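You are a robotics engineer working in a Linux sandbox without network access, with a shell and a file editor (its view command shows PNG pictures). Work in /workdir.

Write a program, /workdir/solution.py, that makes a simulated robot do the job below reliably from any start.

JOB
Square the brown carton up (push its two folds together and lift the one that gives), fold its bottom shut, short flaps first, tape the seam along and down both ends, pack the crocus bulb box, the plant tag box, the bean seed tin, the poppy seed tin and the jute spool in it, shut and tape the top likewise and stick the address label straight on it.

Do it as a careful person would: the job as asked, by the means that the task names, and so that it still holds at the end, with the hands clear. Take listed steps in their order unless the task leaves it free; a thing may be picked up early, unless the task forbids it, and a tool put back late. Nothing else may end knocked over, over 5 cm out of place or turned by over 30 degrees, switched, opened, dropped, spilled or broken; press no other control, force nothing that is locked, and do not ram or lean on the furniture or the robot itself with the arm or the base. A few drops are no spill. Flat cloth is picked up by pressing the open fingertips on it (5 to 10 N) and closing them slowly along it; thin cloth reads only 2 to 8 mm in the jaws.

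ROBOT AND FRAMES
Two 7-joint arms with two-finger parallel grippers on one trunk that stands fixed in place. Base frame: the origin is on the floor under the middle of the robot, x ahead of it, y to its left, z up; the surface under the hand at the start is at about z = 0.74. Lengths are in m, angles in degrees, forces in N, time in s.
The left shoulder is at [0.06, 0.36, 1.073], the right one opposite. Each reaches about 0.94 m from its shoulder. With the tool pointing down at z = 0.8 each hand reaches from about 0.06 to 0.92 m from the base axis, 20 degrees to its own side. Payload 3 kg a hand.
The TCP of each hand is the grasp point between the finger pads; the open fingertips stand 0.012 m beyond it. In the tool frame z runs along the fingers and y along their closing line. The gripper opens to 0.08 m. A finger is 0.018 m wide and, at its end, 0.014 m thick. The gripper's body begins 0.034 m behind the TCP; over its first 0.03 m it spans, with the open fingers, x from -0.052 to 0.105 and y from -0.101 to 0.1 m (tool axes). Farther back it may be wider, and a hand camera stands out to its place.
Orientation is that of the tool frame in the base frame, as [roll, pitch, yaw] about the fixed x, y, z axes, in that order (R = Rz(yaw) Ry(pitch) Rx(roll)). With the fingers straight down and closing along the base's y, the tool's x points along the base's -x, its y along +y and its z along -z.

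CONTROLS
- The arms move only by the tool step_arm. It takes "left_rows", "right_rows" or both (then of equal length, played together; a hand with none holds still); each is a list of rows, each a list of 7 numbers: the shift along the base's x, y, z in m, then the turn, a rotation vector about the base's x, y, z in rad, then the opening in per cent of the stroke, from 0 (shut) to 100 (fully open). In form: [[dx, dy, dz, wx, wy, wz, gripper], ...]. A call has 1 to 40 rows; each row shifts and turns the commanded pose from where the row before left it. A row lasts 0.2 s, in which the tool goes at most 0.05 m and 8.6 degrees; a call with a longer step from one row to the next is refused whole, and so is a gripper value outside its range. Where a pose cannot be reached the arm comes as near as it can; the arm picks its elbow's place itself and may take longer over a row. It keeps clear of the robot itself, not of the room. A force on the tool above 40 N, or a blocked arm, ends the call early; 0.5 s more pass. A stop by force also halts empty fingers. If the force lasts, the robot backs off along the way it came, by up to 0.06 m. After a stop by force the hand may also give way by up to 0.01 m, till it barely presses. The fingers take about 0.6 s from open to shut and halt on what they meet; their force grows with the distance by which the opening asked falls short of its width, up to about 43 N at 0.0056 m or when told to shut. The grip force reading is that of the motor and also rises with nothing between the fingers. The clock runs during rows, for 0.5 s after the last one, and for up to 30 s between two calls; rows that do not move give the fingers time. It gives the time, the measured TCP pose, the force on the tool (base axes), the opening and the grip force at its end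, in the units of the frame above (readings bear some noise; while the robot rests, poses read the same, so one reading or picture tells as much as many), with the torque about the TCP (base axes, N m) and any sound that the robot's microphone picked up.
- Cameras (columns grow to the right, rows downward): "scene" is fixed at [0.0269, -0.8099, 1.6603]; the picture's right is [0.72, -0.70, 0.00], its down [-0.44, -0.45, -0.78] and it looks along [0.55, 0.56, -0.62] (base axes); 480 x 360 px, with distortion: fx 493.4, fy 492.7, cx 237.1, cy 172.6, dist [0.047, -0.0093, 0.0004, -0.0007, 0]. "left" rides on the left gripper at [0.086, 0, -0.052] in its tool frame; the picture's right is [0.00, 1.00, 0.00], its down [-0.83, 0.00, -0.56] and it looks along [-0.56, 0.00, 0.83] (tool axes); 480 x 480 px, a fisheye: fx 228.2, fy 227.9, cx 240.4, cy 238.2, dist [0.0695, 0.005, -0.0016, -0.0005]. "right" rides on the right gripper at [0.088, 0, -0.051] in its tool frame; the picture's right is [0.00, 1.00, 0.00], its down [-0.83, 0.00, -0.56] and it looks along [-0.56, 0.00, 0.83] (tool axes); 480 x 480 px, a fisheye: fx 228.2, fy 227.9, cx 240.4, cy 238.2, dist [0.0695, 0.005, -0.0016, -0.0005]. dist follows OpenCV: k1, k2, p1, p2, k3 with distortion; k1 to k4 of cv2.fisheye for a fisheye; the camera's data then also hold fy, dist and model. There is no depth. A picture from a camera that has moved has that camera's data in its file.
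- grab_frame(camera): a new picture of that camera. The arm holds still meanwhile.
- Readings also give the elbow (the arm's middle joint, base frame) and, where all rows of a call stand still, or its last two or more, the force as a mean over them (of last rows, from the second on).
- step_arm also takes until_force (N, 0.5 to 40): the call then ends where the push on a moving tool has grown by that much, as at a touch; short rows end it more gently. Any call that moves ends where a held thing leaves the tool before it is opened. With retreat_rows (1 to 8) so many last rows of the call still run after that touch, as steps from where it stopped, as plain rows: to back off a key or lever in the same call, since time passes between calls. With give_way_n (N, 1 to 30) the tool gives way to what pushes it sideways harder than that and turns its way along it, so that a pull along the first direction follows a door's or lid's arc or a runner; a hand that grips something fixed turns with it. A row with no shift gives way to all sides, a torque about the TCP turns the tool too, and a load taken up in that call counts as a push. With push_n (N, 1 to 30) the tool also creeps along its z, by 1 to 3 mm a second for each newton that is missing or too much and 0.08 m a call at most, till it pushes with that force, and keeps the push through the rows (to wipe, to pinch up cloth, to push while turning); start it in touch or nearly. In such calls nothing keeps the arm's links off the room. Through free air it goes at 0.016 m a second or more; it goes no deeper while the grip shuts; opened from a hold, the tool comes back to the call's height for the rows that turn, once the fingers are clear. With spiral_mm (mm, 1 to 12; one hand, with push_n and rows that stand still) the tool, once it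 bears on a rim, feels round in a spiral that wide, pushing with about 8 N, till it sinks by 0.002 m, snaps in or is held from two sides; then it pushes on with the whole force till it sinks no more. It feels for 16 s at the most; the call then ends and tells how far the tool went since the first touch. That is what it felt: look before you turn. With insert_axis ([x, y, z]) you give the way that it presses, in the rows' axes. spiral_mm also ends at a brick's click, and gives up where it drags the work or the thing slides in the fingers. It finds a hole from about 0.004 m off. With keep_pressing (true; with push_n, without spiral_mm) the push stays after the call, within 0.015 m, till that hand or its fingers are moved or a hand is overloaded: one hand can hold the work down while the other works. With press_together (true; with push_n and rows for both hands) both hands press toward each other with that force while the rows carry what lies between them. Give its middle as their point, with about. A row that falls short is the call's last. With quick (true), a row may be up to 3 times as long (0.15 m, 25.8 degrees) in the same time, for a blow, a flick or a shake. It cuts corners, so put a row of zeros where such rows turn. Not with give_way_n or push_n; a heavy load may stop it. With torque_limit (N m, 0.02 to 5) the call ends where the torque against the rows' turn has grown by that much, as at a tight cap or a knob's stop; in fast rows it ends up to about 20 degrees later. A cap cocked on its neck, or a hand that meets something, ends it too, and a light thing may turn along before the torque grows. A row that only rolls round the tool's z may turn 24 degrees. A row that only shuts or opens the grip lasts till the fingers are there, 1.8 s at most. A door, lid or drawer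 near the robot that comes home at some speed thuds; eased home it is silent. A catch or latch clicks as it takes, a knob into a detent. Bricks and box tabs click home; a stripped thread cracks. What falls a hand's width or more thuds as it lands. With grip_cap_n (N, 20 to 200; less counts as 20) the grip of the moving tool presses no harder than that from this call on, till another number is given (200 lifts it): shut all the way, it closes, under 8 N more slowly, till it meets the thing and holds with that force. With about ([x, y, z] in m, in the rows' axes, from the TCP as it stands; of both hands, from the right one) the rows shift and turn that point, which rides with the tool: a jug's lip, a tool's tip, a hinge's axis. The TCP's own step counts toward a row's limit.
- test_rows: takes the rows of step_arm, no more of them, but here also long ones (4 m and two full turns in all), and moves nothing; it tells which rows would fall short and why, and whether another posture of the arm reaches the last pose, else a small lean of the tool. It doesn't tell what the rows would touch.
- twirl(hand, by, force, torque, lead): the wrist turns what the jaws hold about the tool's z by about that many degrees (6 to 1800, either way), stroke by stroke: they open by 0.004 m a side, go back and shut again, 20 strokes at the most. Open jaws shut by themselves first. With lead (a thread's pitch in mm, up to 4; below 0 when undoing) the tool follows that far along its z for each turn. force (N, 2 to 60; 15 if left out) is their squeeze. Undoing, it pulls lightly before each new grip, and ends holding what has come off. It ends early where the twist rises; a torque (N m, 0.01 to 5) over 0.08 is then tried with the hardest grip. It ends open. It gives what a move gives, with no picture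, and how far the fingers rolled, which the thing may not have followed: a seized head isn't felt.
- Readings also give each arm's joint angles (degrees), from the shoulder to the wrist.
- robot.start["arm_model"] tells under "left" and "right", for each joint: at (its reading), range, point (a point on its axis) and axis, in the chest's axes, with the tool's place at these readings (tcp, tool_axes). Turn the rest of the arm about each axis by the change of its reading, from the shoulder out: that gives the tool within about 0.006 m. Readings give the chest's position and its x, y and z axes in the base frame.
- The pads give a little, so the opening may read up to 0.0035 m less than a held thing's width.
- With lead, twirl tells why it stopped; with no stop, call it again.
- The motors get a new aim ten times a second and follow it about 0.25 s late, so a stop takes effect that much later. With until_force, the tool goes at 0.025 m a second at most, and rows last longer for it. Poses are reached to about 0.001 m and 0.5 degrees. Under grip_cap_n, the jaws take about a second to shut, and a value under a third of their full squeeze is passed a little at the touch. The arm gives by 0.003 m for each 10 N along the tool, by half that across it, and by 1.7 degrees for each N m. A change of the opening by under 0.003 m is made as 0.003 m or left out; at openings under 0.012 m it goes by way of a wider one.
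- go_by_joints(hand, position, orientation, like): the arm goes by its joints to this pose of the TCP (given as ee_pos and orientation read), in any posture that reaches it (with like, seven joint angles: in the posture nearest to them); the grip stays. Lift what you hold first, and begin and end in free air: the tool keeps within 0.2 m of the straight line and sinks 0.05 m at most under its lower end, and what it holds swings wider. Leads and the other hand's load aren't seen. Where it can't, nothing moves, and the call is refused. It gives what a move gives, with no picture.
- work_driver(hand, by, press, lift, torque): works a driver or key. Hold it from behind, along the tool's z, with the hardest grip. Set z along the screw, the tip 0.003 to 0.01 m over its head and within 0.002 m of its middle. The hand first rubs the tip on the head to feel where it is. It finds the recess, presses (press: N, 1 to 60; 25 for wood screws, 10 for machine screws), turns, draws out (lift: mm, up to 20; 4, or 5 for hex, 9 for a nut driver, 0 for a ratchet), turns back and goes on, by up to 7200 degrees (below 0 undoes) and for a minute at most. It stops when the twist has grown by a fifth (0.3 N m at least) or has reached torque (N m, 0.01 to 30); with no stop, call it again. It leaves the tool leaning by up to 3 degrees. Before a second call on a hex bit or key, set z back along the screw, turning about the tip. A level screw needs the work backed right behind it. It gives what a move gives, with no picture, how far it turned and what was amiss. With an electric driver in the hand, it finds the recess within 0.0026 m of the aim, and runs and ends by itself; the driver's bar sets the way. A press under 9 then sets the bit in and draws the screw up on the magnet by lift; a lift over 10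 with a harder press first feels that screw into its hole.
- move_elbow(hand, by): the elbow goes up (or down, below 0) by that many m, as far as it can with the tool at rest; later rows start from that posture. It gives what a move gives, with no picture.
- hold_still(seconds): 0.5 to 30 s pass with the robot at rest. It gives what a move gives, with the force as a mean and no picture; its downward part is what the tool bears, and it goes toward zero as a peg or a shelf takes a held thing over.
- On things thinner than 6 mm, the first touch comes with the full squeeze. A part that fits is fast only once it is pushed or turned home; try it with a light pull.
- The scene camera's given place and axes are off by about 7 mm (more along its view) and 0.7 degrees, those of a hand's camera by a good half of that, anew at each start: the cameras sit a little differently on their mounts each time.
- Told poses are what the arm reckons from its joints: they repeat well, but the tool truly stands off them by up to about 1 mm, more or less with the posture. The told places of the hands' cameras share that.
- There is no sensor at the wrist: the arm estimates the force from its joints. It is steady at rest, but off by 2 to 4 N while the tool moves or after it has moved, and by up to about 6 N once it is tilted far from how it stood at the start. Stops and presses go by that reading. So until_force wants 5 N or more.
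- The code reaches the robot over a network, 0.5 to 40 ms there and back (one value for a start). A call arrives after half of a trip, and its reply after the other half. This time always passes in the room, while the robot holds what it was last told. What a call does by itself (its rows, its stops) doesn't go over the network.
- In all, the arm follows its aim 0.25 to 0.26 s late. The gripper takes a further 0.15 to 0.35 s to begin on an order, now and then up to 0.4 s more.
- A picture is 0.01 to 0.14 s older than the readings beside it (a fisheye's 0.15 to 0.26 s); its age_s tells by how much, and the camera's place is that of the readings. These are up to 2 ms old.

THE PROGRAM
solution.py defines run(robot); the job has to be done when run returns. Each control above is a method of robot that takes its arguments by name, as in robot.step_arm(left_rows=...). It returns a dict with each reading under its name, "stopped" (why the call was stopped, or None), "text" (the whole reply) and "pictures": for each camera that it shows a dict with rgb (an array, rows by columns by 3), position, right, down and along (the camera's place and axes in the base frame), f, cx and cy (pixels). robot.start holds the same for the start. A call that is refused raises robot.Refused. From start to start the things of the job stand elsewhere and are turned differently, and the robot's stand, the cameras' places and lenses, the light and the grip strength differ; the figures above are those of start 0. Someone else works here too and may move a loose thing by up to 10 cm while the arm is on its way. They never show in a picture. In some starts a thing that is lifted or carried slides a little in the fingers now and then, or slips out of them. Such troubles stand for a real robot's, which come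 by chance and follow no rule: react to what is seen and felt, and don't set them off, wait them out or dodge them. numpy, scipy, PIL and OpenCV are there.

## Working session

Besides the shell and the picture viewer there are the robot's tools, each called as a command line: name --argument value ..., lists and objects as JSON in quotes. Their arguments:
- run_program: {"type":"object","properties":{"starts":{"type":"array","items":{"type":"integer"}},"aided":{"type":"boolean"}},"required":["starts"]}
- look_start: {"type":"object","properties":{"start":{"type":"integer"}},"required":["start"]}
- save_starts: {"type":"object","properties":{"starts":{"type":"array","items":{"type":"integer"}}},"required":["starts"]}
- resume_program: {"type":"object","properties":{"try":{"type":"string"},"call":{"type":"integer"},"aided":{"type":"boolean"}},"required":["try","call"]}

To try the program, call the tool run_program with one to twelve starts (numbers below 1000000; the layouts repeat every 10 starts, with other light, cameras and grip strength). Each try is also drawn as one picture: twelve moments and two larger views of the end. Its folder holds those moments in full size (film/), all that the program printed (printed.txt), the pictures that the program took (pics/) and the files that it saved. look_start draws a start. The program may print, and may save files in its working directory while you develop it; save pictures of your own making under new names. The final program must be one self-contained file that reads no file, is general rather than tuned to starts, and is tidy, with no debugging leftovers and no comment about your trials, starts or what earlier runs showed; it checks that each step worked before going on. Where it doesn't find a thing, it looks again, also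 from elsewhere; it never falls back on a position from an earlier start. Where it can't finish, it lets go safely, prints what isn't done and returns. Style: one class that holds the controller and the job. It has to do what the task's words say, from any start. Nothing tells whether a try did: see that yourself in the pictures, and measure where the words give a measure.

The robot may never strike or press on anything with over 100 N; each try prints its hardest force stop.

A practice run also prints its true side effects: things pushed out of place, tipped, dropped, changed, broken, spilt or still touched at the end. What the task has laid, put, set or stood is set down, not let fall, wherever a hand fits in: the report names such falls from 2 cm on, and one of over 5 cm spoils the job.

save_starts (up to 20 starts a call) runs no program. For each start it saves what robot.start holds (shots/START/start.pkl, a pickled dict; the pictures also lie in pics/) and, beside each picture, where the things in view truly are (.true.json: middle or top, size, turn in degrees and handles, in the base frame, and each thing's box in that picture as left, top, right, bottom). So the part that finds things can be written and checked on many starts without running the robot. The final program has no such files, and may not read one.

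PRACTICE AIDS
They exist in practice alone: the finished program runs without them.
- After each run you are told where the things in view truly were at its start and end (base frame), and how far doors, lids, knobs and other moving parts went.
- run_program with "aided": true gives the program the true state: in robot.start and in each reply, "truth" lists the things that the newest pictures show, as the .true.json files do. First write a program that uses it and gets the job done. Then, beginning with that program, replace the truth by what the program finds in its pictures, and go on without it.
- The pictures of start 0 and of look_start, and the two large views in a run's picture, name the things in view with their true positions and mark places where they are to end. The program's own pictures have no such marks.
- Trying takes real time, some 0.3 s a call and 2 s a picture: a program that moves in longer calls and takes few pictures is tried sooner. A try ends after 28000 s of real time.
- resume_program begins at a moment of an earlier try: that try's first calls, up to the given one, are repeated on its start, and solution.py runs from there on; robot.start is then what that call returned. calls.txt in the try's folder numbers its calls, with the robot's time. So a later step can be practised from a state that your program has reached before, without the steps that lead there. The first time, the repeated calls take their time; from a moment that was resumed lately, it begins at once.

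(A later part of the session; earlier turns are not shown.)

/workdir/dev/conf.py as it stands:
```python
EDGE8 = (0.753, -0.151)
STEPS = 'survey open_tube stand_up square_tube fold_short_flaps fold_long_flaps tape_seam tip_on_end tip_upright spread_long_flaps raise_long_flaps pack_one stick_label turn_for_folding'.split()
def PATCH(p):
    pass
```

```bash
cd /workdir; cat src/c_motion.py src/d_see.py dev/aid.py dev/mk.py
```

```text
class Packer:
    """Drives both arms through the job."""

    def __init__(self, robot):
        self.robot = robot
        self.reply = robot.start
        self.aim = {hand: (*self.measured(hand), 100) for hand in SIDE}
        self.mounts = {hand: np.zeros(6) for hand in SIDE}
        self.table_edge = self.place = self.carton = self.gun = self.gun_home = self.label = None
        self.seams, self.labelled = 0, False
        self.loads = {}                             # for a hand that holds a thing, where to put it back
        self.goods = {}
        self.spots = {"near": [], "far": [], "left": [], "right": []}

    # ---------------------------------------------------------------- moving

    def measured(self, hand):
        turn = Rotation.from_euler("xyz", self.reply[hand + "_orientation"], degrees=True)
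        return np.array(self.reply[hand + "_ee_pos"]), turn.as_matrix()

    def width(self, hand):
        return self.reply[hand + "_grip_width"]

    def force(self, hand):
        return np.array(self.reply[hand + "_contact_force"])

    def heard(self, sound):
        """How often the microphone picked up that sound during the last call."""
        return sum(line.count(sound) for line in self.reply["text"].splitlines()
                   if line.startswith("heard"))

    def here(self, *hands):
        return {hand: self.aim[hand] for hand in hands}

    def move(self, *stops, speed=0.04, turning=7.0, **options):
        """Goes straight from stop to stop, at so many metres and degrees a row. Tells whether a
        touch that was asked for ended it early, and raises RuntimeError if anything else did."""
        aim, rows, places = dict(self.aim), [], []
        hands = sorted({hand for stop in stops for hand in stop})
        for index, stop in enumerate(stops):
            goal = {**aim, **stop}
            ways = {hand: np.r_[goal[hand][0] - aim[hand][0],
                                Rotation.from_matrix(goal[hand][1] @ aim[hand][1].T).as_rotvec()]
                    for hand in hands}
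            count = max(max(np.linalg.norm(way[:3]) / speed,
                            np.degrees(np.linalg.norm(way[3:])) / turning) for way in ways.values())
            count = max(1, int(np.ceil(count - 1e-6)))
            rows += [{hand: [*map(float, ways[hand] / count), float(goal[hand][2])]
                      for hand in hands}] * count
            places += [index] * count
            aim = goal
        for first in range(0, len(rows), 40):
            batch = rows[first:first + 40]
            self.reply = self.robot.step_arm(
                **{hand + "_rows": [row[hand] for row in batch] for hand in hands}, **options)
            stopped = self.reply["stopped"]
            if stopped or "out of reach" in self.reply["text"]:
                for hand in hands:
                    self.aim[hand] = (*self.measured(hand), batch[0][hand][6])
                if stopped and "until_force" in options:
                    return True
                short = re.search(r"row (\d+):.*?short by ([\d.]+) m and ([\d.]+)", self.reply["text"])
                if stopped or not short or float(short[2]) > 0.012 or float(short[3]) > 6:
                    raise RuntimeError(f"a move ended early ({stopped or 'out of reach'})")
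                rest = stops[places[first + int(short[1]) - 1] + 1:]
                return bool(rest) and self.move(*rest, speed=speed, turning=turning, **options)
        self.aim = aim
        return False

    def grip(self, opening, *hands, **options):
        self.move(shifted(self.here(*hands), opening=opening), **options)

    def approach(self, stop):
        """Goes slowly to a stop that has to be reached without touching anything."""
        if self.move(stop, speed=0.005, until_force=14):
            raise RuntimeError("a hand met something on its way")

    def take(self, what, narrowest, widest, *hands, force=200):
        """Shuts the fingers, and makes sure that a thing of the right width is between them."""
        self.grip(0, *hands, grip_cap_n=force)
        if not all(narrowest < self.width(hand) < widest for hand in hands):
            raise RuntimeError(f"the {what} is not in the fingers")

    def wait(self, seconds):
        self.reply = self.robot.hold_still(seconds=seconds)

    def unwind(self, hand):
        """Brings an arm whose elbow has swung far out back to its plain posture."""
        joints = self.reply[hand + "_joint angles"]
        if abs(joints[2]) < 50 and abs(joints[4]) < 80:
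            return
        self.travel(self.raised(self.here(hand), 0.35))
        place = self.parked(hand)[hand][0] + UP * 0.05
        self.reply = self.robot.go_by_joints(hand=hand, position=place.tolist(),
                                             orientation=[180, 0, 180], like=PLAIN_POSTURE[hand])
        self.aim[hand] = (place, DOWN, self.aim[hand][2])

    def travel(self, *stops, speed=0.045):
        """Moves through free air, turning each wrist the way round that its range allows."""
        path, aim = [], dict(self.aim)
        for stop in stops:
            ends = {hand: [(pose[0], *lean_and_spin(hand, pose[1])) for pose in (aim[hand], goal)]
                    for hand, goal in stop.items()}
            count = max(max(np.linalg.norm(b[0] - a[0]) / speed,
                            (np.degrees(np.linalg.norm(b[1] - a[1])) + abs(b[2] - a[2])) / 8)
                        for a, b in ends.values())
            for share in steps(0, 1, 1 / max(count, 1)):
                path.append({})
                for hand, (a, b) in ends.items():
                    place, lean, spin = (p + share * (q - p) for p, q in zip(a, b))
                    turn = Rotation.from_rotvec(lean).as_matrix() @ about(UP, spin) @ DOWN
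                    path[-1][hand] = (place, turn, stop[hand][2])
            aim.update(stop)
        self.move(*path, path[-1], speed=speed, turning=8.3)
        for hand in path[-1]:
            self.correct_aim(hand)

    def correct_aim(self, hand):
        """Draws the noted aim of a free hand toward where it stands, as the two drift apart."""
        (place, turn, opening), (true_place, true_turn) = self.aim[hand], self.measured(hand)
        share = np.interp(np.linalg.norm(true_place - place), (0.0015, 0.004), (0.35, 1.0))
        error = Rotation.from_matrix(true_turn @ turn.T).as_rotvec()
        self.aim[hand] = (place + share * (true_place - place),
                          Rotation.from_rotvec(share * error).as_matrix() @ turn, opening)

    def raised(self, stop, height):
        """The stop with each hand lifted to at least that height over the table."""
        return {hand: (place + UP * max(0.0, TABLE + height - place[2]), turn, jaw)
                for hand, (place, turn, jaw) in stop.items()}

    def hop(self, stop, height, speed=0.045):
        """Travels to a stop by way of that height over the table."""
        self.travel(self.raised(self.here(*stop), height), self.raised(stop, height), stop,
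                    speed=speed)

    def parked(self, hand):
        """A pose out of the other hand's way, from which the camera sees its side of the table."""
        return {hand: (np.array([0.64, -0.12 + 0.34 * SIDE[hand], TABLE + 0.32]), DOWN, 100)}

    def put_down(self, hand, pose):
        """Sets what the hand holds down in that pose, lets go, and rises."""
        laying = {hand: (*pose[:2], 0)}
        self.move(shifted(self.here(hand), UP * 0.03), speed=0.012)
        self.hop(shifted(laying, UP * 0.04), 0.24, speed=0.03)
        self.move(laying, speed=0.005, until_force=14)
        self.grip(min(100, (self.width(hand) + 0.012) / STROKE * 100), hand)
        del self.loads[hand]
        self.move(self.raised(self.here(hand), 0.24), speed=0.025)

    def withdraw(self, hand):
        """After a mishap: puts back what the hand holds, or lets go and backs away."""
        if hand in self.loads:
            self.move(self.here(hand), self.here(hand), self.here(hand))
            if self.width(hand) > 0.012:
                self.put_down(hand, self.loads[hand])
            self.loads.pop(hand, None)
        self.grip(max(self.aim[hand][2], 30), hand)
        self.move(drawn_back(self.here(hand), 0.04), speed=0.012)
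        self.move(self.raised(self.here(hand), 0.3), speed=0.025)

    # ---------------------------------------------------------------- looking

    def look(self, *hands):
        return [self.robot.grab_frame(camera=hand)["pictures"][hand] for hand in hands]

    @staticmethod
    def overlook(thing, height):
        """Both hands over a thing, with their cameras looking at it from either side."""
        middle = np.clip(axes(thing)[0], (0.6, -0.21, TABLE), (0.66, 0.1, TABLE))
        return {hand: (middle + ACROSS * side * 0.12 + UP * height,
                       pointing(-UP, ACROSS * side), 100) for hand, side in SIDE.items()}

    def survey(self):
        middle = SimpleNamespace(x=0.68, y=-0.14, yaw=0.0)
        self.hop({hand: (np.array([0.62, -0.14 + 0.2 * side, TABLE + 0.34]), DOWN, 100)
                  for hand, side in SIDE.items()}, 0.3)
        views = self.look(*SIDE)
        self.travel(self.overlook(middle, 0.34))
        views += self.look(*SIDE)
        self.find_all(views)
        self.choose_place()

    def see_carton(self, guess):
        top = max(part[:, 2].max() for part in carton_parts(guess)) - TABLE
        self.travel(self.raised(self.here(*SIDE), top + 0.04))
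        for hand in SIDE:
            self.unwind(hand)
        self.travel(self.overlook(guess, max(0.28, top + 0.13)))
        self.carton = self.find_carton(self.look(*SIDE), guess)

    def see_tape(self):
        _, along, left = axes(self.carton)
        top = carton_top(self.carton)
        self.hop({LEFT: (top - along * 0.15 + UP * 0.08, pointing(-UP, -along), 100),
                  RIGHT: (top + along * 0.14 - left * 0.03 + UP * 0.09, pointing(-UP, 1.5 * along - left), 100)},
                 top[2] - TABLE + 0.08)
        return self.find_tape(self.look(*SIDE))

    def see_gun(self):
        self.gun = self.find_gun(self.look(RIGHT))

    def see_good(self, name, hand):
        self.goods[name] = self.find_good(self.look(hand), name)

    def see_label(self):
        self.label = self.find_label(self.look(RIGHT))



# ======================================================================= development hooks
import builtins, pickle, base64, sys, traceback, time, json
np.set_printoptions(precision=4, suppress=True, linewidth=200)
_print = builtins.print
def log(*a):
    with open('log.txt', 'a') as f: _print(*a, file=f)
def print(*a):
    _print(*a); log('PRINT', *a)
def short(t):
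    if t is None: return 'None'
    return ' '.join('%s=%s' % (k, ('%.4f' % v if k in 'xy' else '%.1f' % v) if isinstance(v, float) else v) for k, v in vars(t).items() if k not in ('size',))

class Spy:
    def __init__(s, robot, n):
        s.r = robot; s.start = robot.start; s.Refused = robot.Refused; s.n = n; s.T = {}; s.fresh = {}; s.npic = 0
        s.note(robot.start)
    def note(s, o):
        for e in o.get('truth') or []:
            k = e['name'].replace('brown carton ', ''); s.T[k] = e; s.fresh[k] = e
    def __getattr__(s, name):
        f = getattr(s.r, name)
        def call(**k):
            o = f(**k); s.n += 1
            st = [x.name for x in traceback.extract_stack()[:-1] if x.name not in ('move', 'travel', 'hop', 'grip', 'wait', 'unwind', '<listcomp>', 'call')]
            fr = [x for x in traceback.extract_stack()[:-1] if x.name not in ('move', 'travel', 'hop', 'grip', 'wait', 'unwind', '<listcomp>', 'call')][-1]
            if name == 'grab_frame':
                s.note(o); return o
            s.fresh = {}
            extra = [l for l in o['text'].split('\n') if l and not any(l.startswith(x) for x in ('time', 'left_', 'right_', 'chest', 'left joints', 'right joints', 'stops so far'))]
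            hs = [h for h in SIDE if h + '_rows' in k or k.get('hand') == h]
            log('  %d %s:%d t%.0f' % (s.n, fr.name, fr.lineno, o['time']), ' | '.join('%s %s F%s w%.1f j%s' % (h[0], np.round(np.array(o[h + '_ee_pos']) * 1000).astype(int).tolist(), np.round(o[h + '_contact_force']).astype(int).tolist(), o[h + '_grip_width'] * 1000, [round(x) for x in o[h + '_joint angles']]) for h in hs).replace(', ', ','), '!! %s' % extra if extra else '')
            return o
        return call

def truth_carton(F, guess):
    wall = dict(right='front', left='back', far='left' if guess.taped else 'right', near='right' if guess.taped else 'left')
    end = 'top' if guess.taped else 'bottom'
    c = altered(guess)
    for n in FLAPS:
        e = F.get('%s %s flap' % (wall[n], end))
        if e: setattr(c, n, float(e['now']))
    sh = [F[k]['now'] for k in ('left wall', 'right wall') if k in F] + [180 - F[k]['now'] for k in ('back wall',) if k in F]
    if sh: c.shear = float(180 - sh[0] if c.taped else sh[0])
    obs = []
    for i, n in enumerate(hinges(c)):
        for j, k in enumerate(('brown carton' if wall[n] == 'front' else wall[n] + ' wall', '%s %s flap' % (wall[n], end))):
            if k in F: obs.append((3 * i + j, np.array(F[k]['centre'])))
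    if len(obs) < 2: return None, None
    def res(v):
        P = carton_parts(altered(c, x=v[0], y=v[1], yaw=v[2]))
        return np.concatenate([P[i].mean(0) - p for i, p in obs])
    r = least_squares(res, [c.x, c.y, c.yaw], x_scale=[0.01, 0.01, 5])
    return altered(c, x=float(r.x[0]), y=float(r.x[1]), yaw=float(r.x[2])), np.abs(r.fun).max()

def truth_good(e, name):
    size = GOODS[name]; axis = None if name.endswith('box') else 2
    if e['tilt'] > 20: log('   TILTED', name, e['centre'], e['yaw'], e['tilt'], e.get('foot_to_top'))
    return SimpleNamespace(name=name, x=e['centre'][0], y=e['centre'][1], yaw=float(e['yaw']), size=size, axis=axis)
def truth_gun(e):
    if e['tilt'] > 20: log('   GUN TILTED', e['centre'], e['tilt'], e['yaw'], e['handles'])
    h = e['handles'][0]; a = float(e['yaw'])
    return SimpleNamespace(x=h[0] + 0.052 * cosd(a), y=h[1] + 0.052 * sind(a), yaw=a)
def truth_label(e):
    return SimpleNamespace(x=e['centre'][0], y=e['centre'][1], yaw=float(wrap(e['yaw'] + 90, 180)))

class Aided(Packer):
    def peek(s, tag='', cams=('scene',)):
        if tag == 'laid': return log('   laid', [np.round(s.force(h), 1).tolist() for h in SIDE])
        s.robot.fresh = {}
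        for c in cams: s.robot.grab_frame(camera=c)
        c, e = truth_carton(s.robot.fresh, s.carton)
        log('PEEK', tag, short(c).replace('stance=upright taped=', 'T'), 'res %s' % (e and round(e, 4)), 'tilt', s.robot.fresh.get('brown carton', {}).get('tilt'), [np.round(s.force(h), 1).tolist() for h in SIDE]); return c
    def mishap(s):
        log('MISHAP', [(x.name, x.lineno) for x in traceback.extract_tb(sys.exc_info()[2])][2:-1])
        for c in ('scene', 'left', 'right'): s.robot.grab_frame(camera=c)
    def see_all(s):
        s.robot.fresh = {}; F = {}
        s.travel({RIGHT: (np.array([0.66, -0.5, 1.02]), DOWN, 100), **s.parked(LEFT)}); v = s.look(*SIDE); s.robot.grab_frame(camera='scene')
        F = s.robot.fresh; s.keep('again', v, carton=s.carton)
        if 'green tape gun' in F: s.gun = truth_gun(F['green tape gun']); log('  gun', short(s.gun), 'tilt', F['green tape gun']['tilt'], F['green tape gun']['centre'])
        for n in list(s.goods):
            if n in F:
                s.goods[n] = g = truth_good(F[n], n); log('  good', short(g))
                foot, along, left = axes(s.carton); d = axes(g)[0] - foot
                if abs(d @ along) < 0.11 and abs(d @ left) < 0.075: s.spots[(s.free_spots(g, LEFT) + ['left'])[0]].append(s.goods.pop(n))
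    def slack(s, h):
        p, R = s.measured(h); d = (p - s.aim[h][0]) * 1000; w = np.degrees(Rotation.from_matrix(R @ s.aim[h][1].T).as_rotvec())
        log('  %d slack' % s.robot.n, h[0], np.round(d, 1), np.round(w, 1))
    def feel(s, tag=''):
        _, along, left = axes(s.carton); top = carton_top(s.carton)
        p, R = s.measured(RIGHT); c = p + R @ ROLLER - top; f = s.force(RIGHT); g = s.force(LEFT); t = np.array(s.reply['right_torque']); a = s.aim[RIGHT][0] + s.aim[RIGHT][1] @ ROLLER - top
        log('  0 FEEL', tag, np.round(np.array([c @ along, c @ left, c[2]]) * 1000, 1), 'give', np.round(np.array([(c - a) @ along, (c - a)[2]]) * 1000, 1), 'F', np.round([f @ along, f[2]], 1), 'tq %.2f' % (t @ left), 'FL', np.round([g @ along, g[2]], 1), [l for l in s.reply['text'].split('\n') if 'heard' in l])
    def gunpeek(s):
        s.robot.fresh = {}; v = s.look('scene', RIGHT, LEFT); e = s.robot.fresh.get('green tape gun'); p, R = s.measured(RIGHT)
        s.keep('held', v, pose=(p, R), carton=s.carton)
        if e: log('  GUN in hand', np.round((np.array([e['centre'], e['handles'][0]]) - p) @ R * 1000, 1).tolist())
    def keep(s, kind, views, **k):
        s.robot.npic += 1
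        vs = [{**v, 'rgb': cv2.imencode('.png', np.ascontiguousarray(v['rgb']))[1].tobytes()} for v in views]
        with open('see_%03d_%s.pkl' % (s.robot.n, kind), 'wb') as f: pickle.dump(dict(kind=kind, views=vs, T=s.robot.T, fresh=s.robot.fresh, **k), f)
    def need(s, *names):
        if any(n not in s.robot.fresh for n in names): s.robot.grab_frame(camera='scene')
        for n in names:
            if n not in s.robot.fresh: log('   STALE', n)
    def find_all(s, views):
        T = s.robot.T
        for y in (-0.55, -0.45, -0.65):
            if 'green tape gun' not in T or 'address label' not in T:
                s.travel({RIGHT: (np.array([0.66, y, 1.02]), DOWN, 100)}); s.look(RIGHT)
        for y in (0.1, -0.05):
            if any(n not in T for n in GOODS):
                s.travel({LEFT: (np.array([0.72, y, 1.05]), DOWN, 100), **s.parked(RIGHT)}); s.look(LEFT)
        s.carton, e = truth_carton(T, SimpleNamespace(x=0.66, y=-0.15, yaw=float(T['inside']['yaw']), shear=2.0, stance=LYING, taped=False, **dict.fromkeys(FLAPS, 0.0)))
        s.goods = {n: truth_good(T[n], n) for n in GOODS}
        s.gun = s.gun_home = truth_gun(T['green tape gun']); s.label = truth_label(T['address label'])
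        s.table_edge = 0.558 if abs(s.carton.x - EDGE8[0]) + abs(s.carton.y - EDGE8[1]) < 0.02 else 0.515
        log('SURVEY', short(s.carton), 'edge', s.table_edge, '\n  gun', short(s.gun), '\n  label', short(s.label))
        s.keep('all', views, carton=s.carton)
    def find_carton(s, views, guess):
        c, e = truth_carton(s.robot.fresh, guess)
        if c is None or e > 0.004:
            s.robot.grab_frame(camera='scene'); c, e = truth_carton(s.robot.fresh, guess)
        log('SEE', short(c), 'res %.4f' % e, ' off %.1f %.1f %.1f' % ((c.x - guess.x) * 1000, (c.y - guess.y) * 1000, c.yaw - guess.yaw))
        s.keep('carton', views, guess=guess, carton=c)
        for n, g in list(s.goods.items()):
            if n in s.robot.fresh:
                t = truth_good(s.robot.fresh[n], n); d = np.hypot(t.x - g.x, t.y - g.y)
                if d > 0.003: log('   MOVED', n, '%.3f' % d); s.goods[n] = t
        if e > 0.015: raise SystemExit('carton is not as modelled')
        return c
    def find_tape(s, views):
        s.keep('tape', views, carton=s.carton)
    def find_gun(s, views):
        s.need('green tape gun'); g = truth_gun(s.robot.T['green tape gun']) if 'green tape gun' in s.robot.fresh else s.gun; log('SEE gun', short(g), 'was', short(s.gun)); s.keep('gun', views, guess=s.gun, gun=g); return g
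    def find_good(s, views, name):
        s.need(name); g = truth_good(s.robot.T[name], name); log('SEE', name, short(g), 'was', short(s.goods[name])); s.keep('good', views, name=name, guess=s.goods[name], good=g); return g
    def find_label(s, views):
        s.need('address label'); g = truth_label(s.robot.T['address label']); log('SEE label', short(g), 'was', short(s.label)); s.keep('label', views, guess=s.label, label=g); return g

def checkpointed(name):
    f = getattr(Packer, name)
    def g(s, *a, **k):
        if not getattr(s, '_depth', 0):
            state = {k: v for k, v in vars(s).items() if k not in ('robot', 'reply')}
            with open('state_%03d.pkl' % s.robot.n, 'wb') as fh: pickle.dump(state, fh)
            log('STEP', name, 'call', s.robot.n)
        s._depth = getattr(s, '_depth', 0) + 1
        try: return f(s, *a, **k)
        finally: s._depth -= 1
    g.__name__ = name; g.__doc__ = f.__doc__
    setattr(Aided, name, g)
for _n in STEPS: checkpointed(_n)

def run(robot):
    p = Aided(Spy(robot, RESUME_CALL))
    if RESUME: vars(p).update(pickle.loads(base64.b64decode(RESUME)))
    if RESUME: PATCH(p)
    try: p.work()
    except BaseException as e:
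        log('EXC', ''.join(traceback.format_exception(e)[-4:]))
        for c in ('scene', 'left', 'right'): p.robot.grab_frame(camera=c)
    log('END', p.robot.n)
"""mk.py [final | RUN CALL]: builds solution.py"""
import sys, glob, base64, os
os.chdir('/workdir')
src = ''.join(open(f).read() for f in sorted(glob.glob('src/*.py')))
if sys.argv[1:] != ['final']:
    state, call = None, 0
    if len(sys.argv) > 2:
        call = int(sys.argv[2]); state = base64.b64encode(open(glob.glob('runs/%s*/state_%03d.pkl' % (sys.argv[1], call))[0], 'rb').read())
    src += '\nRESUME, RESUME_CALL = %r, %d\n' % (state, call) + open('dev/conf.py').read() + open('dev/aid.py').read()
    if os.environ.get('EXP'): src += open('dev/exp.py').read()
open('solution.py', 'w').write(src)
compile(src, 'solution.py', 'exec')
```

```bash
cd /workdir; sed -n 1,330p src/e_job.py
```

```text
    # ---------------------------------------------------------------- choosing places

    def surroundings(self, but=None):
        parts = gun_parts(self.gun) + feeder_parts(self.label)
        for name, good in self.goods.items():
            if name != but:
                parts += good_parts(good)
        return parts

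    def clearest(self, places, points_at):
        """Of these places, in order of liking, the one where the points stay clearest of things."""
        reliefs = [relief(self.surroundings(), margin) for margin in (0.004, 0.012, 0.024)]
        return min(places, key=lambda place: [hits(points_at(place)) for hits in reliefs])

    @staticmethod
    def footprint(thing, low, high):
        return (axes(thing)[0] + UP * 0.002
                + filled((*low, 0), (*high, 0)) @ about(UP, thing.yaw).T)

    def choose_place(self):
        """Where the carton is worked on: on the table, clear of things, in reach of both arms."""
        x = max(0.64, self.table_edge + 0.10)
        y = -0.14 + 1.3 * (x - 0.64)
        places = [SimpleNamespace(x=x, y=y + aside, yaw=TAPING_YAW)
                  for aside in (0, 0.02, -0.02, 0.04, 0.06, -0.04, 0.08)]
        self.place = self.clearest(places, lambda place: self.footprint(place, (-0.14, -0.09),
                                                                        (0.14, 0.09)))

    # ---------------------------------------------------------------- squaring up

    def slide_blank(self):
        """Slides the flat carton, under both hands, to where its folds are free to take."""
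        blank = self.carton

        def pressing(at, height=0.004):
            foot, along, _ = axes(at)
            return {hand: tips_at(foot - along * side * 0.12 + UP * height,
                                  pointing(-UP, -along * side), 100) for hand, side in SIDE.items()}

        def room(at):
            poses = [pose for angle in (2, 46, 55) for pose in self.on_folds(at, angle, -0.008).values()]
            return np.vstack([self.footprint(at, (-0.185, -0.125), (0.185, 0.125)),
                              *map(hand_points, poses)])

        x = max(0.645, self.table_edge + 0.12)
        places = [altered(blank, x=x + ahead, y=-0.17 + aside, yaw=-85.0)
                  for ahead in (0, 0.03) for aside in sorted(np.arange(-9, 10) / 100, key=abs)]
        if abs(blank.x - x) < 0.04 and abs(blank.y + 0.17) < 0.09 and abs(blank.yaw + 85) < 9:
            places.insert(0, blank)
        goal = self.clearest(places, room)
        if goal is blank:
            return
        self.hop(pressing(blank, 0.04), 0.25)
        self.move(pressing(blank), speed=0.008)
        self.move(*(pressing(blend(blank, goal, share)) for share in steps(0, 1, 0.2)),
                  speed=0.012, turning=3)
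        self.move(pressing(goal, 0.03), speed=0.01)
        self.see_carton(goal)

    @staticmethod
    def on_folds(tube, angle, squeeze):
        """Both hands at the folds of a lying tube that they have sheared to that angle. They lean
        back as the walls rise, and the left one climbs to keep its camera off the table."""
        foot, along, _ = axes(tube)
        right_fold = foot + along * (LONG + WIDE * cosd(tube.shear)) / 2
        left_fold = right_fold - along * (LONG + WIDE * cosd(angle))

        turn = leaning(-along, np.interp(angle, (35, 55, 70, 100), (0, 24, 28, 52)), -along)
        height = np.interp(angle, (35, 55, 66, 78, 100), (0.002, 0.010, 0.013, 0.028, 0.053))
        push = squeeze - CARD * sind(angle) + max(0, height - 0.004) * cosd(angle) / sind(angle)
        left = (left_fold + along * push + UP * height - turn @ (-HALF_FINGER, 0, TIP), turn, 70)

        turn = leaning(along, np.interp(angle, (28, 62), (0, 25)), along)
        contact = (right_fold + along * (CARD * sind(angle) - squeeze)
                   + UP * (0.005 + WIDE * sind(angle - 2)))
        depth = min(0.012, 0.003 + 0.045 * sind(angle))
        return {LEFT: left, RIGHT: (contact - turn @ (-HALF_FINGER, 0, TIP - depth), turn, 70)}

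    def open_tube(self):
        """Pushes the folds together, lifts the right one, and bends the creases past square."""
        if self.carton.shear < 10:
            self.slide_blank()
        tube = self.carton
        first = max(2.0, tube.shear)

        def at(angle):
            return self.on_folds(tube, angle, np.interp(angle, (15, 25, 55), (0.0125, 0.006, 0.002)))

        ready = self.on_folds(tube, first, -0.008)
        self.hop(shifted(ready, UP * 0.08), 0.25)
        self.approach(ready)
        self.move(at(first), *map(at, steps(first, max(first, 15), 2)), speed=0.005)
        self.move(*map(at, steps(max(first, 15), 100, 4)), speed=0.012, turning=4)
        self.wait(5)
        self.move(*(self.on_folds(tube, angle, -0.001) for angle in steps(100, 50, 5)),
                  self.on_folds(tube, 50, -0.012), speed=0.014, turning=5)
        foot, along, _ = axes(tube)
        x, y, _ = foot + along * (0.036 + WIDE * (cosd(tube.shear) - cosd(56)) / 2)
        self.see_carton(altered(tube, x=x, y=y, shear=56.0))

    def stand_up(self):
        """Pinches the upper bottom flap and tips the tube onto its top end."""
        tube = self.carton
        foot, along, ahead = axes(tube)
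        depth = WIDE * sind(tube.shear) + 2 * CARD
        pivot = foot + ahead * HALF_TUBE
        pinch = foot - ahead * (HALF_TUBE - 0.012) + UP * (depth - CARD / 2)
        fingers = (ahead * cosd(25) - along * sind(25)) * cosd(6) - UP * sind(6)
        turn = pointing(fingers, np.cross(UP, fingers))
        goal = self.clearest([altered(tube, stance=UPRIGHT, x=self.place.x, y=self.place.y - aside)
                              for aside in (0.02, 0.04, 0.06)],
                             lambda at: self.footprint(at, (-0.17, -0.08), (0.17, 0.08)))
        back = axes(goal)[0] - ahead * depth / 2 - pivot

        def tipped(angle, lift=0.003):
            return {RIGHT: (pivot + back * sind(angle) + about(-along, angle) @ (pinch - pivot)
                            + UP * lift, about(-along, angle * 87 / 90) @ turn, 0)}

        taking = {RIGHT: (pinch, turn, 60)}
        self.travel({**self.parked(LEFT), RIGHT: (np.array([0.48, -0.36, 1.05]), DOWN, 60)},
                    shifted(taking, UP * 0.12 - fingers * 0.07), shifted(taking, -fingers * 0.05))
        self.approach(taking)
        self.take("bottom flap", 0.0015, 0.006, RIGHT)
        self.move(*map(tipped, steps(0, 90, 4)), tipped(90, -0.001), speed=0.02, turning=4.1)
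        self.grip(35, RIGHT)
        self.move(shifted(self.here(RIGHT), UP * 0.05), speed=0.02)
        self.see_carton(goal)

    @staticmethod
    def pinch_pose(carton, name, camera, offset, lean, opening):
        """A hand on the edge of a flap, off its middle and leaning toward the camera's side."""
        hinge, out = flap_hinge(carton, name)
        along, _ = flap_axes(out, getattr(carton, name))
        return (hinge + camera * offset + along * (FLAP - 0.012),
                pointing(-along * cosd(lean) - camera * sind(lean), camera), opening)

    def on_long_flaps(self, carton, lift=0.0, opening=0):
        """Each hand on one long flap, at opposite ends so that the hands pass each other."""
        along = axes(carton)[1]
        lean = np.interp(0.16 - WIDE * cosd(carton.shear), (0.04, 0.13), (33, 0))
        return shifted({hand: self.pinch_pose(carton, hand, -along * side, 0.08, lean, opening)
                        for hand, side in SIDE.items()}, UP * lift)

    def guide(self, *phases):
        """Pinches both long flaps, and takes the carton through these phases. Each gives what is
        to change, and for how many seconds that is held."""
        carton = self.carton
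        taking = self.on_long_flaps(carton, 0, 45)
        self.hop(drawn_back(taking, 0.045), carton_top(carton)[2] - TABLE + 0.15)
        self.approach(taking)
        self.take("long flap", 0.0015, 0.006, LEFT, RIGHT)
        for changes, seconds in phases:
            goal = altered(carton, **changes)
            lift = 0.0 if "left" in changes else 0.003
            count = max(abs(getattr(goal, key) - getattr(carton, key)) for key in changes) / 5
            self.move(*(self.on_long_flaps(blend(carton, goal, share), lift)
                        for share in [0, *steps(0, 1, 1 / max(count, 1))]), speed=0.013, turning=5)
            if seconds:
                self.wait(seconds)
            carton = goal
        self.move(self.on_long_flaps(carton), speed=0.005)
        self.grip(40, LEFT, RIGHT)
        self.move(drawn_back(self.aim, 0.045), speed=0.02)
        self.see_carton(carton)

    def square_tube(self):
        """Shears the walls until they stay square, turns the tube into its place, and bends the
        long flaps outward so that the short ones can be reached."""
        self.guide(({"left": 0.0, "right": 0.0}, 0), ({"shear": 134.0}, 25), ({"shear": 90.0}, 0),
                   ({**vars(self.place), "yaw": FOLDING_YAW}, 0),
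                   ({"left": -62.0, "right": -62.0}, 5), ({"left": -34.0, "right": -34.0}, 0))

    def raise_long_flaps(self):
        """Brings the long flaps upright: pushed from so low, they would lift the carton."""
        self.guide(({"left": 9.0, "right": 9.0}, 10), ({"left": 0.0, "right": 0.0}, 0),
                   (vars(self.place), 0))

    # ---------------------------------------------------------------- folding

    @staticmethod
    def push_pose(carton, name, angle, radius, lean, opening, gap=0.0, face=1):
        """A hand whose fingertips push a flap on its outer face, or on its inner one (-1)."""
        hinge, out = flap_hinge(carton, name)
        along, normal = flap_axes(out, angle)
        point = hinge + along * radius + face * normal * (CARD / 2 + gap)
        return tips_on(point, face * normal, leaning(out, lean, out), opening)

    def fold_short_flaps(self):
        """Folds both short flaps in at once, and holds them far past shut so that they stay down."""
        carton = self.carton
        first = min(carton.near, carton.far)

        def at(angle, gap=0.0):
            radius = np.interp(angle, (50, 125, 155), (0.058, 0.040, 0.034))
            lean = np.interp(angle, (0, 70, 125), (0, 14, 4))
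            return {hand: self.push_pose(carton, name, angle, radius, lean, 0, gap)
                    for hand, name in ((LEFT, "near"), (RIGHT, "far"))}

        self.travel(self.raised(at(first, 0.018), carton_top(carton)[2] - TABLE + 0.16))
        self.move(at(first, 0.018), speed=0.025)
        self.move(*map(at, [first, *steps(first, 120, 8)]), speed=0.01)
        self.move(*map(at, steps(120, 158, 5)), speed=0.004, until_force=24); self.peek('laid')
        self.wait(15)
        self.move(*map(at, steps(150, 80, 10)), speed=0.01)
        self.see_carton(altered(carton, near=88.0, far=88.0, left=-40.0, right=-40.0))

    def fold_long_flaps(self):
        """Folds both long flaps over the short ones, and holds them shut until they lean in."""
        carton = self.carton
        first = min(carton.left, carton.right)

        def at(angle, gap=0.0):
            return {hand: self.push_pose(carton, hand, angle, 0.058, 35, 80, gap) for hand in SIDE}

        self.hop(at(first, 0.02), carton_top(carton)[2] - TABLE + 0.12)
        self.move(*map(at, [first, *steps(first, 30, 8)]), speed=0.009)
        self.move(*map(at, steps(30, 90, 8)), at(90, -0.003), speed=0.009)
        self.wait(12)
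        self.move(*map(at, steps(90, 45, 8)), speed=0.01)
        self.see_carton(altered(carton, left=53.0, right=53.0, near=89.0, far=89.0))

    # ---------------------------------------------------------------- taping

    @staticmethod
    def gun_grip(gun, opening):
        return axes(gun)[0] + UP * GUN_GRIP_HEIGHT, about(UP, gun.yaw) @ DOWN, opening

    @staticmethod
    def roller_at(place, turn):
        return place + turn @ ROLLER

    def take_gun(self):
        self.hop(self.raised({RIGHT: self.gun_grip(self.gun, 100)}, 0.23), 0.25)
        self.see_gun()
        self.travel(shifted({RIGHT: self.gun_grip(self.gun, 100)}, UP * 0.07))
        self.see_gun()
        taking = {RIGHT: self.gun_grip(self.gun, 70)}
        self.travel(shifted(taking, UP * 0.05))
        self.approach(taking)
        self.take("tape gun's handle", 0.018, 0.027, RIGHT)
        self.loads[RIGHT] = self.gun_grip(self.gun_home, 0)

    def return_gun(self):
        self.put_down(RIGHT, self.loads[RIGHT])
        self.gun = self.gun_home

    def hold_aside(self, carton, ahead):
        """The left hand presses on the left rim of the shut carton, out of the seam's way."""
        _, along, left = axes(carton)
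        holding = {LEFT: tips_on(carton_top(carton) + left * 0.06 + along * ahead - UP * 0.009,
                                 UP, leaning(left, 23, left), 90)}
        self.travel(shifted(holding, left * 0.06 + UP * 0.07), shifted(holding, UP * 0.03))
        self.move(holding, speed=0.007)

    def let_go_aside(self, carton):
        self.move(shifted(self.here(LEFT), UP * 0.03), speed=0.008)
        self.travel(shifted(self.here(LEFT), axes(carton)[2] * 0.1 + UP * 0.06), self.parked(LEFT))

    def tape_seam(self):
        """Runs the gun up the far end, along the seam and down the near end, and cuts the tape."""
        carton = self.carton
        _, along, left = axes(carton)
        top, end, leg = carton_top(carton), LONG / 2 + CARD, 0.048 if carton.taped else 0.054

        def roller(ahead, height, slope, aside=0.0):
            turn = pointing(left, UP * sind(slope) - along * cosd(slope))
            return {RIGHT: (top + along * ahead + left * aside + UP * height - turn @ ROLLER, turn, 0)}

        def roll(*stops, **pace):
            self.move(*stops, **pace); self.feel()
            return self.heard("rip")

        def give():
            return (self.roller_at(*self.measured(RIGHT)) - self.roller_at(*self.aim[RIGHT][:2])) @ along

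        opening = np.interp(min(carton.left, carton.right), (37, 53), (100, 55))
        holding = {LEFT: tips_on(top - along * 0.085 - UP * 0.009, UP, leaning(-along, 20, -along), opening)}
        self.travel(shifted(holding, UP * 0.09))
        self.move(holding, speed=0.007)
        self.take_gun()
        self.move(shifted(self.here(RIGHT), UP * 0.04), speed=0.012)
        self.travel(self.raised(self.here(RIGHT), 0.3), roller(0.12, 0.1, 70, -0.15),
                    roller(end + 0.035, 0.05, 95), speed=0.03)
        self.gunpeek()
        self.move(roller(end + 0.03, -leg, 100), speed=0.02)
        self.move(roller(end + 0.005, -leg, 100), speed=0.004); self.feel()
        top = top + along * ((self.roller_at(*self.measured(RIGHT)) - top) @ along - end - ROLLER_RADIUS)

        far = roll(roller(end + 0.003, -leg, 100), roller(end + 0.003, 0.0, 100), speed=0.005)
        seam = roll(*(roller(end - 0.004 + 0.007 * cosd(a), 0.007 * sind(a), 100 - a / 3)
                      for a in (30, 60, 90)), speed=0.004)
        seam += roll(roller(0.04, 0.008, 70), speed=0.008)
        self.move(shifted(self.here(LEFT), UP * 0.04), speed=0.008)
        self.move(shifted(self.here(LEFT), left * 0.15 + UP * 0.02))
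        self.hold_aside(carton, 0.0)
        seam += roll(roller(0.0, 0.007, 45), roller(0.004 - end, 0.005, 25), speed=0.01)
        seam += roll(roller(-end - 0.007, 0.004, 25), roller(-end - 0.016, -0.002, 25),
                     roller(-end - 0.016, -0.008, 25), speed=0.004)
        wall = -end - 0.011
        for _ in range(8):
            seam += roll(roller(wall, -0.008, 25), speed=0.004)
            if give() < -0.004:
                break
            wall += np.clip(0.0055 + give(), 0.0015, 0.0035)
        near = roll(roller(wall, 0.002 - leg, 25), speed=0.004)
        for slope in (48, 53, 58, 63):
            self.move(roller(wall - 0.003, -leg, slope), speed=0.005, turning=4); self.feel()
            cut = self.heard("snap")
            if cut:
                break
        print('tape', far, seam, near, cut, slope)
        self.move(roller(-end - 0.04, -leg, slope), speed=0.008)
        self.move(roller(-end - 0.04, 0.06, 70), speed=0.02)
        self.gunpeek()
        self.carton = altered(carton, **dict.fromkeys(FLAPS, 90.0))
        self.seams += bool(far and seam > 5 and near) or 1
        self.let_go_aside(carton)
        self.move(self.raised(self.here(RIGHT), 0.36), speed=0.02)
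        self.return_gun()
        self.see_tape()
        self.see_carton(self.carton)

    # ---------------------------------------------------------------- turning over

    def quarter_turn(self, first, last, opening, squeeze):
        """Takes the carton between the fingertips and tips it away from the robot by a quarter
        turn. First and last tell where it is held: ahead of its place, and over the table."""
        carton, goal = self.carton, altered(self.carton, **vars(self.place))

        def holding(share, gap, lift=0.0):
```

```bash
cd /workdir; sed -n 331,640p src/e_job.py
```

```text
            foot, along, left = axes(blend(carton, goal, share))
            angle = 90 * share
            point = (foot + along * (first[0] + share * (last[0] - first[0]))
                     + UP * (first[1] * cosd(angle) + last[1] * sind(angle) + lift))
            camera = about(left, angle - 90) @ UP
            return {hand: tips_at(point + left * side * (WIDE / 2 + CARD + gap),
                                  pointing(-left * side, camera), opening)
                    for hand, side in SIDE.items()}

        self.travel(holding(0, 0.07, 0.14), holding(0, 0.03))
        self.move(holding(0, -squeeze), speed=0.006)
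        self.move(*(holding(share, -squeeze, 0.008) for share in [0, *steps(0, 1, 1 / 18)]),
                  speed=0.014, turning=5.1)
        self.move(holding(1, -squeeze), speed=0.004)
        self.move(holding(1, 0.03), speed=0.008)
        self.travel(holding(1, 0.07, 0.14))
        return goal

    def tip_on_end(self):
        goal = self.quarter_turn((0.0, 0.15), (0.03, LONG / 2 + CARD), 25, 0.006)
        self.see_carton(altered(goal, stance=ON_END, taped=True, x=goal.x + 0.03 + HALF_TUBE - 0.15 + 0.0,
                                **dict.fromkeys(FLAPS, 0.0)))

    def tip_upright(self):
        goal = self.quarter_turn((-0.085, 0.155), (0.155 - LONG / 2 - CARD, 0.085 + (WALL + CARD) / 2),
                                 60, 0.010)
        self.see_carton(altered(goal, stance=UPRIGHT))

    # ---------------------------------------------------------------- packing

    def spread_long_flaps(self):
        """Bends the long top flaps right down, so that they stay out of the hand's way."""
        carton = self.carton
        first = max(carton.left, carton.right)

        def at(angle, gap=0.0):
            return {hand: self.push_pose(carton, hand, angle, 0.058, 20, 70, gap, face=-1) for hand in SIDE}

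        self.hop(shifted(at(first, 0.009), UP * 0.04), 0.26)
        self.move(at(first, 0.009), speed=0.01)
        self.move(*map(at, [*steps(first, -138, 10), *steps(-138, -50, 12)]), speed=0.012)
        self.see_carton(altered(carton, left=-71.0, right=-71.0))

    def shift_carton(self, goal):
        """Moves the open carton over the table by its two short flaps."""
        carton = self.carton

        def holding(at, lift=0.0, opening=0):
            left = axes(at)[2]
            return shifted({hand: self.pinch_pose(at, name, left * SIDE[hand], 0.055, 0, opening)
                            for hand, name in ((LEFT, "near"), (RIGHT, "far"))}, UP * lift)

        self.hop(holding(carton, 0.05, 35), 0.26)
        self.approach(holding(carton, 0, 35))
        self.take("short flap", 0.0015, 0.006, LEFT, RIGHT)
        self.move(*(holding(blend(carton, goal, share), 0.003) for share in [0, *steps(0, 1, 0.25)]),
                  holding(goal), speed=0.012, turning=3)
        self.grip(35, LEFT, RIGHT)
        self.move(holding(goal, 0.05, 35), speed=0.02)
        self.see_carton(goal)

    @staticmethod
    def grasps(good, awkward):
        """Ways to take a good from above, each with its cost, its pose, and the good's corners in
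        the frame of the hand that has it. Awkward ones only serve to fetch it nearer."""
        tilts = (0, 12, -12) + (24, -24, 36, -36, 48, -48) * awkward
        rolls = (0,) + (10, -10, 20, -20) * awkward
        if good.axis == 2:
            ways = [(spin, 0, good.size[1]) for spin in range(0, 360, 12)]
        else:
            ways = [(good.yaw + quarter * 90, askew, good.size[1 - quarter % 2])
                    for quarter in range(4) for askew in (0, 14, -14) + (28, -28, 42, -42) * awkward]
        top = axes(good)[0] + UP * (good.size[2] / 2 + 0.006 if good.axis == 0 else good.size[2])
        corners = good_parts(good)[0]
        for (spin, askew, width), tilt, roll in itertools.product(ways, tilts, rolls):
            needed = (width + 2 * HALF_FINGER * abs(sind(askew))) / cosd(askew) + abs(roll) * 0.0004
            if needed < STROKE - 0.008:
                square, turn = (about(UP, spin + off) @ DOWN @ about(ACROSS, tilt) @ about(AHEAD, roll)
                                for off in (0, askew))
                place = top - 0.009 * turn[:, 2] * (1, 1, 0) - UP * abs(tilt) * 0.00012
                cost = abs(tilt) / 8 + abs(askew) / 5 + abs(roll) / 4 + 3 * (width > 0.06) + 0.3 * turn[0, 0]
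                yield cost, (place, turn, min(100, (needed + 0.024) / STROKE * 100)), (corners - place) @ square

    def free_grasps(self, carton, good, hands, margin, awkward):
        """The grasps that a hand reaches and that are clear of all else, the easiest first."""
        hits = relief(self.surroundings(but=good.name) + carton_parts(carton), margin)
        for cost, pose, corners in sorted(self.grasps(good, awkward), key=lambda grasp: grasp[0]):
            for hand in hands:
                if all(in_reach(hand, pose[0] + UP * lift, pose[1]) for lift in (0, 0.2)):
                    points = hand_points(pose)
                    overhang = points[:, 0] - 0.3 * (points[:, 2] - TABLE)
                    if not hits(points) and max(overhang) < max(0.89, good.x + 0.045):
                        yield SimpleNamespace(good=good, hand=hand, cost=cost, taking=pose,
                                              corners=corners, spot=None)

    def free_spots(self, good, hand):
        """The tins, being low, go to the ends, where the short flaps dip in when they are folded.
        The boxes are stacked on one side, and the spool goes to the other."""
        if good.name.endswith("tin"):
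            return [spot for spot in ("near", "far") if not self.spots[spot]]
        stacks = [spot for spot in SIDE if self.spots[spot]
                  and good.axis is None and self.spots[spot][0].axis is None]
        return stacks or sorted((spot for spot in SIDE if not self.spots[spot]), key=hand.__ne__)

    def delivery(self, carton, hand, spot, corners):
        """The lowest pose in which a hand can hold a good over its spot in the carton."""
        foot, along, left = axes(carton)
        out = {"near": -along, "far": along, "left": left, "right": -left}[spot]
        under = 2 * CARD + sum(good.size[2] for good in self.spots[spot])
        if spot in ("near", "far"):
            turn, room, farthest, lowest = leaning(-out, 10, -out), LONG / 2, 0.059, 0.072
        elif spot == hand:
            turn, room, farthest, lowest = leaning(-out, 14, out), WIDE / 2, 0.036, 0.059
        else:
            turn, room, farthest, lowest = leaning(-out, 3, -out), WIDE / 2, 0.042, 0.068
        points = corners @ turn.T
        return (foot + out * min(farthest, room - 0.008 - max(points @ out))
                + UP * max(lowest, under + 0.002 - min(points[:, 2])), turn, 0)

    def plan_delivery(self, carton, good, hands, margin):
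        """The easiest way to pack a good with the carton standing there, or None."""
        for plan in self.free_grasps(carton, good, hands, margin, False):
            for spot in self.free_spots(good, plan.hand):
                place, turn, _ = laying = self.delivery(carton, plan.hand, spot, plan.corners)
                if all(in_reach(plan.hand, place + UP * lift, turn) for lift in (0, 0.17)):
                    return altered(plan, laying=laying, spot=spot)
        return None

    def plan_fetching(self, carton, good, hands, margin):
        """A way to set a good down nearby, where it is easy to pack from, or None."""
        others = self.surroundings(but=good.name) + carton_parts(carton)
        hits, crowds = relief(others, 0.012), relief(others + carton_parts(self.open_carton()), 0.04)
        rests = [altered(good, x=x, y=y, yaw=good.yaw + spin) for spin in (0, 30, -30)
                 for x in np.arange(self.table_edge + 0.07, 0.75, 0.04) for y in np.arange(-0.41, 0.36, 0.04)]
        rests = sorted((rest for rest in rests if not crowds(good_parts(rest)[0])),
                       key=lambda rest: np.hypot(rest.x - good.x, rest.y - good.y))
        for plan in itertools.islice(self.free_grasps(carton, good, hands, margin, True), 4):
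            place, turn, opening = plan.taking
            for rest in rests:
                spin = about(UP, rest.yaw - good.yaw)
                laying = (axes(rest)[0] + spin @ (place - axes(good)[0]), spin @ turn, opening)
                if (all(in_reach(plan.hand, laying[0] + UP * lift, laying[1]) for lift in (0, 0.2))
                        and not hits(hand_points(laying))):
                    after = self.plan_delivery(self.open_carton(), rest, SIDE, 0.02)
                    if after and after.cost < 1:
                        return altered(plan, laying=(*laying[:2], 0), rest=rest)
        return None

    def open_carton(self):
        """The carton as it stands when packing begins."""
        return SimpleNamespace(**vars(self.place), shear=90.0, stance=UPRIGHT, taped=True,
                               near=0.0, far=0.0, left=-65.0, right=-65.0)

    def plan_packing(self):
        """Where the carton has to stand for the next move of a good, and that move."""
        carton, home = self.carton, self.open_carton()
        hits = relief(self.surroundings(), 0.008)
        stands = [altered(carton, x=home.x, y=home.y + aside, yaw=home.yaw)
                  for aside in (0, 0.04, -0.05, 0.09, -0.1, 0.14, -0.15, 0.2)]
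        stands = [carton] + [stand for stand in stands if not any(
            hits(self.footprint(blend(carton, stand, share), (-0.115, -0.08), (0.115, 0.08)))
            for share in (0.4, 0.7, 1))]
        goods = sorted(self.goods.values(), key=lambda good: -good.size[0] * good.size[1])
        awkward = [good for good in goods if not self.plan_delivery(home, good, SIDE, 0.012)]
        for (margin, dearest), stand in itertools.product(((0.012, 6.5), (0.012, 30), (0.004, 30), (0, 30)), stands):
            for planner, choice in ((self.plan_delivery, goods), (self.plan_fetching, awkward)):
                for good in choice:
                    plan = planner(stand, good, SIDE, margin)
                    if plan and plan.cost < dearest:
                        return stand, planner, plan
        raise RuntimeError("no hand can get at the " + " or the ".join(self.goods))

    def move_good(self, planner, plan):
        """Takes a close look at a good, plans its move anew, and carries it out."""
        hand, name = plan.hand, plan.good.name
        other = LEFT if hand == RIGHT else RIGHT
        self.hop({**self.parked(other), **self.raised({hand: (*plan.taking[:2], 100)}, 0.245)}, 0.245)
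        self.see_good(name, hand)
        plan = (planner(self.carton, self.goods[name], [hand], 0.008)
                or planner(self.carton, self.goods[name], [hand], 0.0))
        if not plan:
            return
        print(name[:4], hand, plan.spot, round(plan.cost))
        self.hop(shifted({hand: plan.taking}, UP * 0.05, 100), 0.245)
        self.see_good(name, hand)
        shift = axes(self.goods[name])[0] - axes(plan.good)[0]
        if np.linalg.norm(shift) > 0.01:
            return
        self.move(shifted({hand: plan.taking}, shift + UP * 0.04), speed=0.004)
        self.approach(shifted({hand: plan.taking}, shift))
        self.take(name, 0.018, 0.078, hand, force=20)
        self.loads[hand] = plan.taking
        self.put_down(hand, plan.laying)
        if plan.spot:
            self.spots[plan.spot].append(self.goods.pop(name))
        else:
            self.goods[name] = plan.rest

    def pack_one(self):
        stand, planner, plan = self.plan_packing()
        if stand is self.carton:
            self.move_good(planner, plan)
            self.see_carton(stand)
        else:
            self.shift_carton(stand)

    # ---------------------------------------------------------------- labelling

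    def take_label(self):
        """Pinches the end of the label that stands out from its feeder, and peels it off."""
        def pinching(back, lift, pitch, opening):
            foot, along, left = axes(self.label)
            point = foot - along * (LABEL_LONG / 2 - 0.016 + back) + UP * (LABEL_HEIGHT + lift)
            return {RIGHT: tips_at(point, leaning(-along, 90 - pitch, -left), opening)}

        self.hop({**self.parked(LEFT), **pinching(0.07, 0.15, 60, 100)}, 0.25)
        self.see_label()
        self.travel(pinching(0.04, 0.04, 42, 32), pinching(0.035, 0, 36, 32), speed=0.02)
        self.move(pinching(0, 0, 36, 32), speed=0.008)
        self.move(pinching(0, 0.007, 36, 14), speed=0.003)
        self.move(pinching(0, 0.013, 36, 0), pinching(0, 0.013, 36, 0), speed=0.003, grip_cap_n=200)
        self.move(pinching(-0.01, 0.06, 36, 0), speed=0.006)
        self.move(pinching(-0.01, 0.14, 40, 0), speed=0.012)

    def stick_label(self):
        """Lays the label along the seam, far edge first, frees the finger and presses it down."""
        carton = self.carton
        _, along, left = axes(carton)
        top = carton_top(carton)

        def laying(slope, lift=0.0, back=0.0, opening=0):
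            point = (top + along * (LABEL_LONG / 2 - 0.005 - back) + UP * (0.001 + lift)
                     + 0.076 * (UP * sind(slope) - along * cosd(slope)) + 0.022 * unit(UP - along))
            return {RIGHT: tips_at(point, leaning(-along, 45, -left), opening)}

        aside = about(UP, -10) @ left
        pinning = {LEFT: tips_on(top + along * 0.036 + left * 0.015 - UP * 0.006, UP,
                                 leaning(aside, 42, aside), 0)}
        self.take_label()
        self.travel(laying(55, 0.06), speed=0.025)
        self.move(laying(55), speed=0.01)
        self.move(*map(laying, steps(55, 0, 9)), speed=0.007)
        self.travel(shifted(pinning, left * 0.08 + UP * 0.08), shifted(pinning, UP * 0.025))
        self.move(pinning, speed=0.006)
        self.move(laying(0, 0.003, 0, 12))
        self.move(laying(0, 0.003, 0.03, 12), laying(0, 0.04, 0.05, 12), speed=0.004)
        self.let_go_aside(carton)
        self.see_carton(carton)
        for opening, ahead in itertools.product((8, 55), (0.0, 0.04, -0.04)):
            pressing = {RIGHT: tips_at(top + along * ahead - UP * 0.004, pointing(-UP, -along), opening)}
            self.hop({**self.parked(LEFT), **shifted(pressing, UP * 0.025)}, top[2] - TABLE + 0.04)
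            self.move(pressing, speed=0.007)
        self.see_carton(carton)
        self.labelled = True

    # ---------------------------------------------------------------- the job

    def turn_for_folding(self):
        self.shift_carton(altered(self.carton, **{**vars(self.place), "yaw": FOLDING_YAW}))

    def next_step(self):
        """The step that the carton's present state calls for."""
        carton = self.carton
        if carton.stance == LYING:
            return self.open_tube if carton.shear < 45 else self.stand_up
        if carton.stance == ON_END:
            return self.tip_upright
        if self.seams == 2:
            return self.stick_label
        if self.seams == 1 and not carton.taped:
            return self.tip_on_end
        if self.seams == 1 and self.goods:
            return self.spread_long_flaps if max(carton.left, carton.right) > -50 else self.pack_one
        if min(carton.near, carton.far) < 78:
            if abs(carton.yaw - FOLDING_YAW) > 10 or abs(carton.shear - 90) > 6:
                return self.turn_for_folding if self.seams else self.square_tube
            return self.fold_short_flaps
        if min(carton.left, carton.right) < -20:
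            return self.raise_long_flaps
        return self.fold_long_flaps if min(carton.left, carton.right) < 28 else self.tape_seam

    def recover(self):
        for hand in (RIGHT, LEFT):
            self.withdraw(hand)
        self.see_carton(self.carton)
        self.see_all()

    def work(self):
        if self.carton is None:
            self.survey()
        done = []
        while not self.labelled:
            step = self.next_step()
            done.append((step.__name__, self.seams, len(self.goods)))
            if done.count(done[-1]) > 4:
                break
            try:
                step()
            except RuntimeError as mishap:
                print(mishap); self.mishap()
                self.recover()


def run(robot):
    Packer(robot).work()
```

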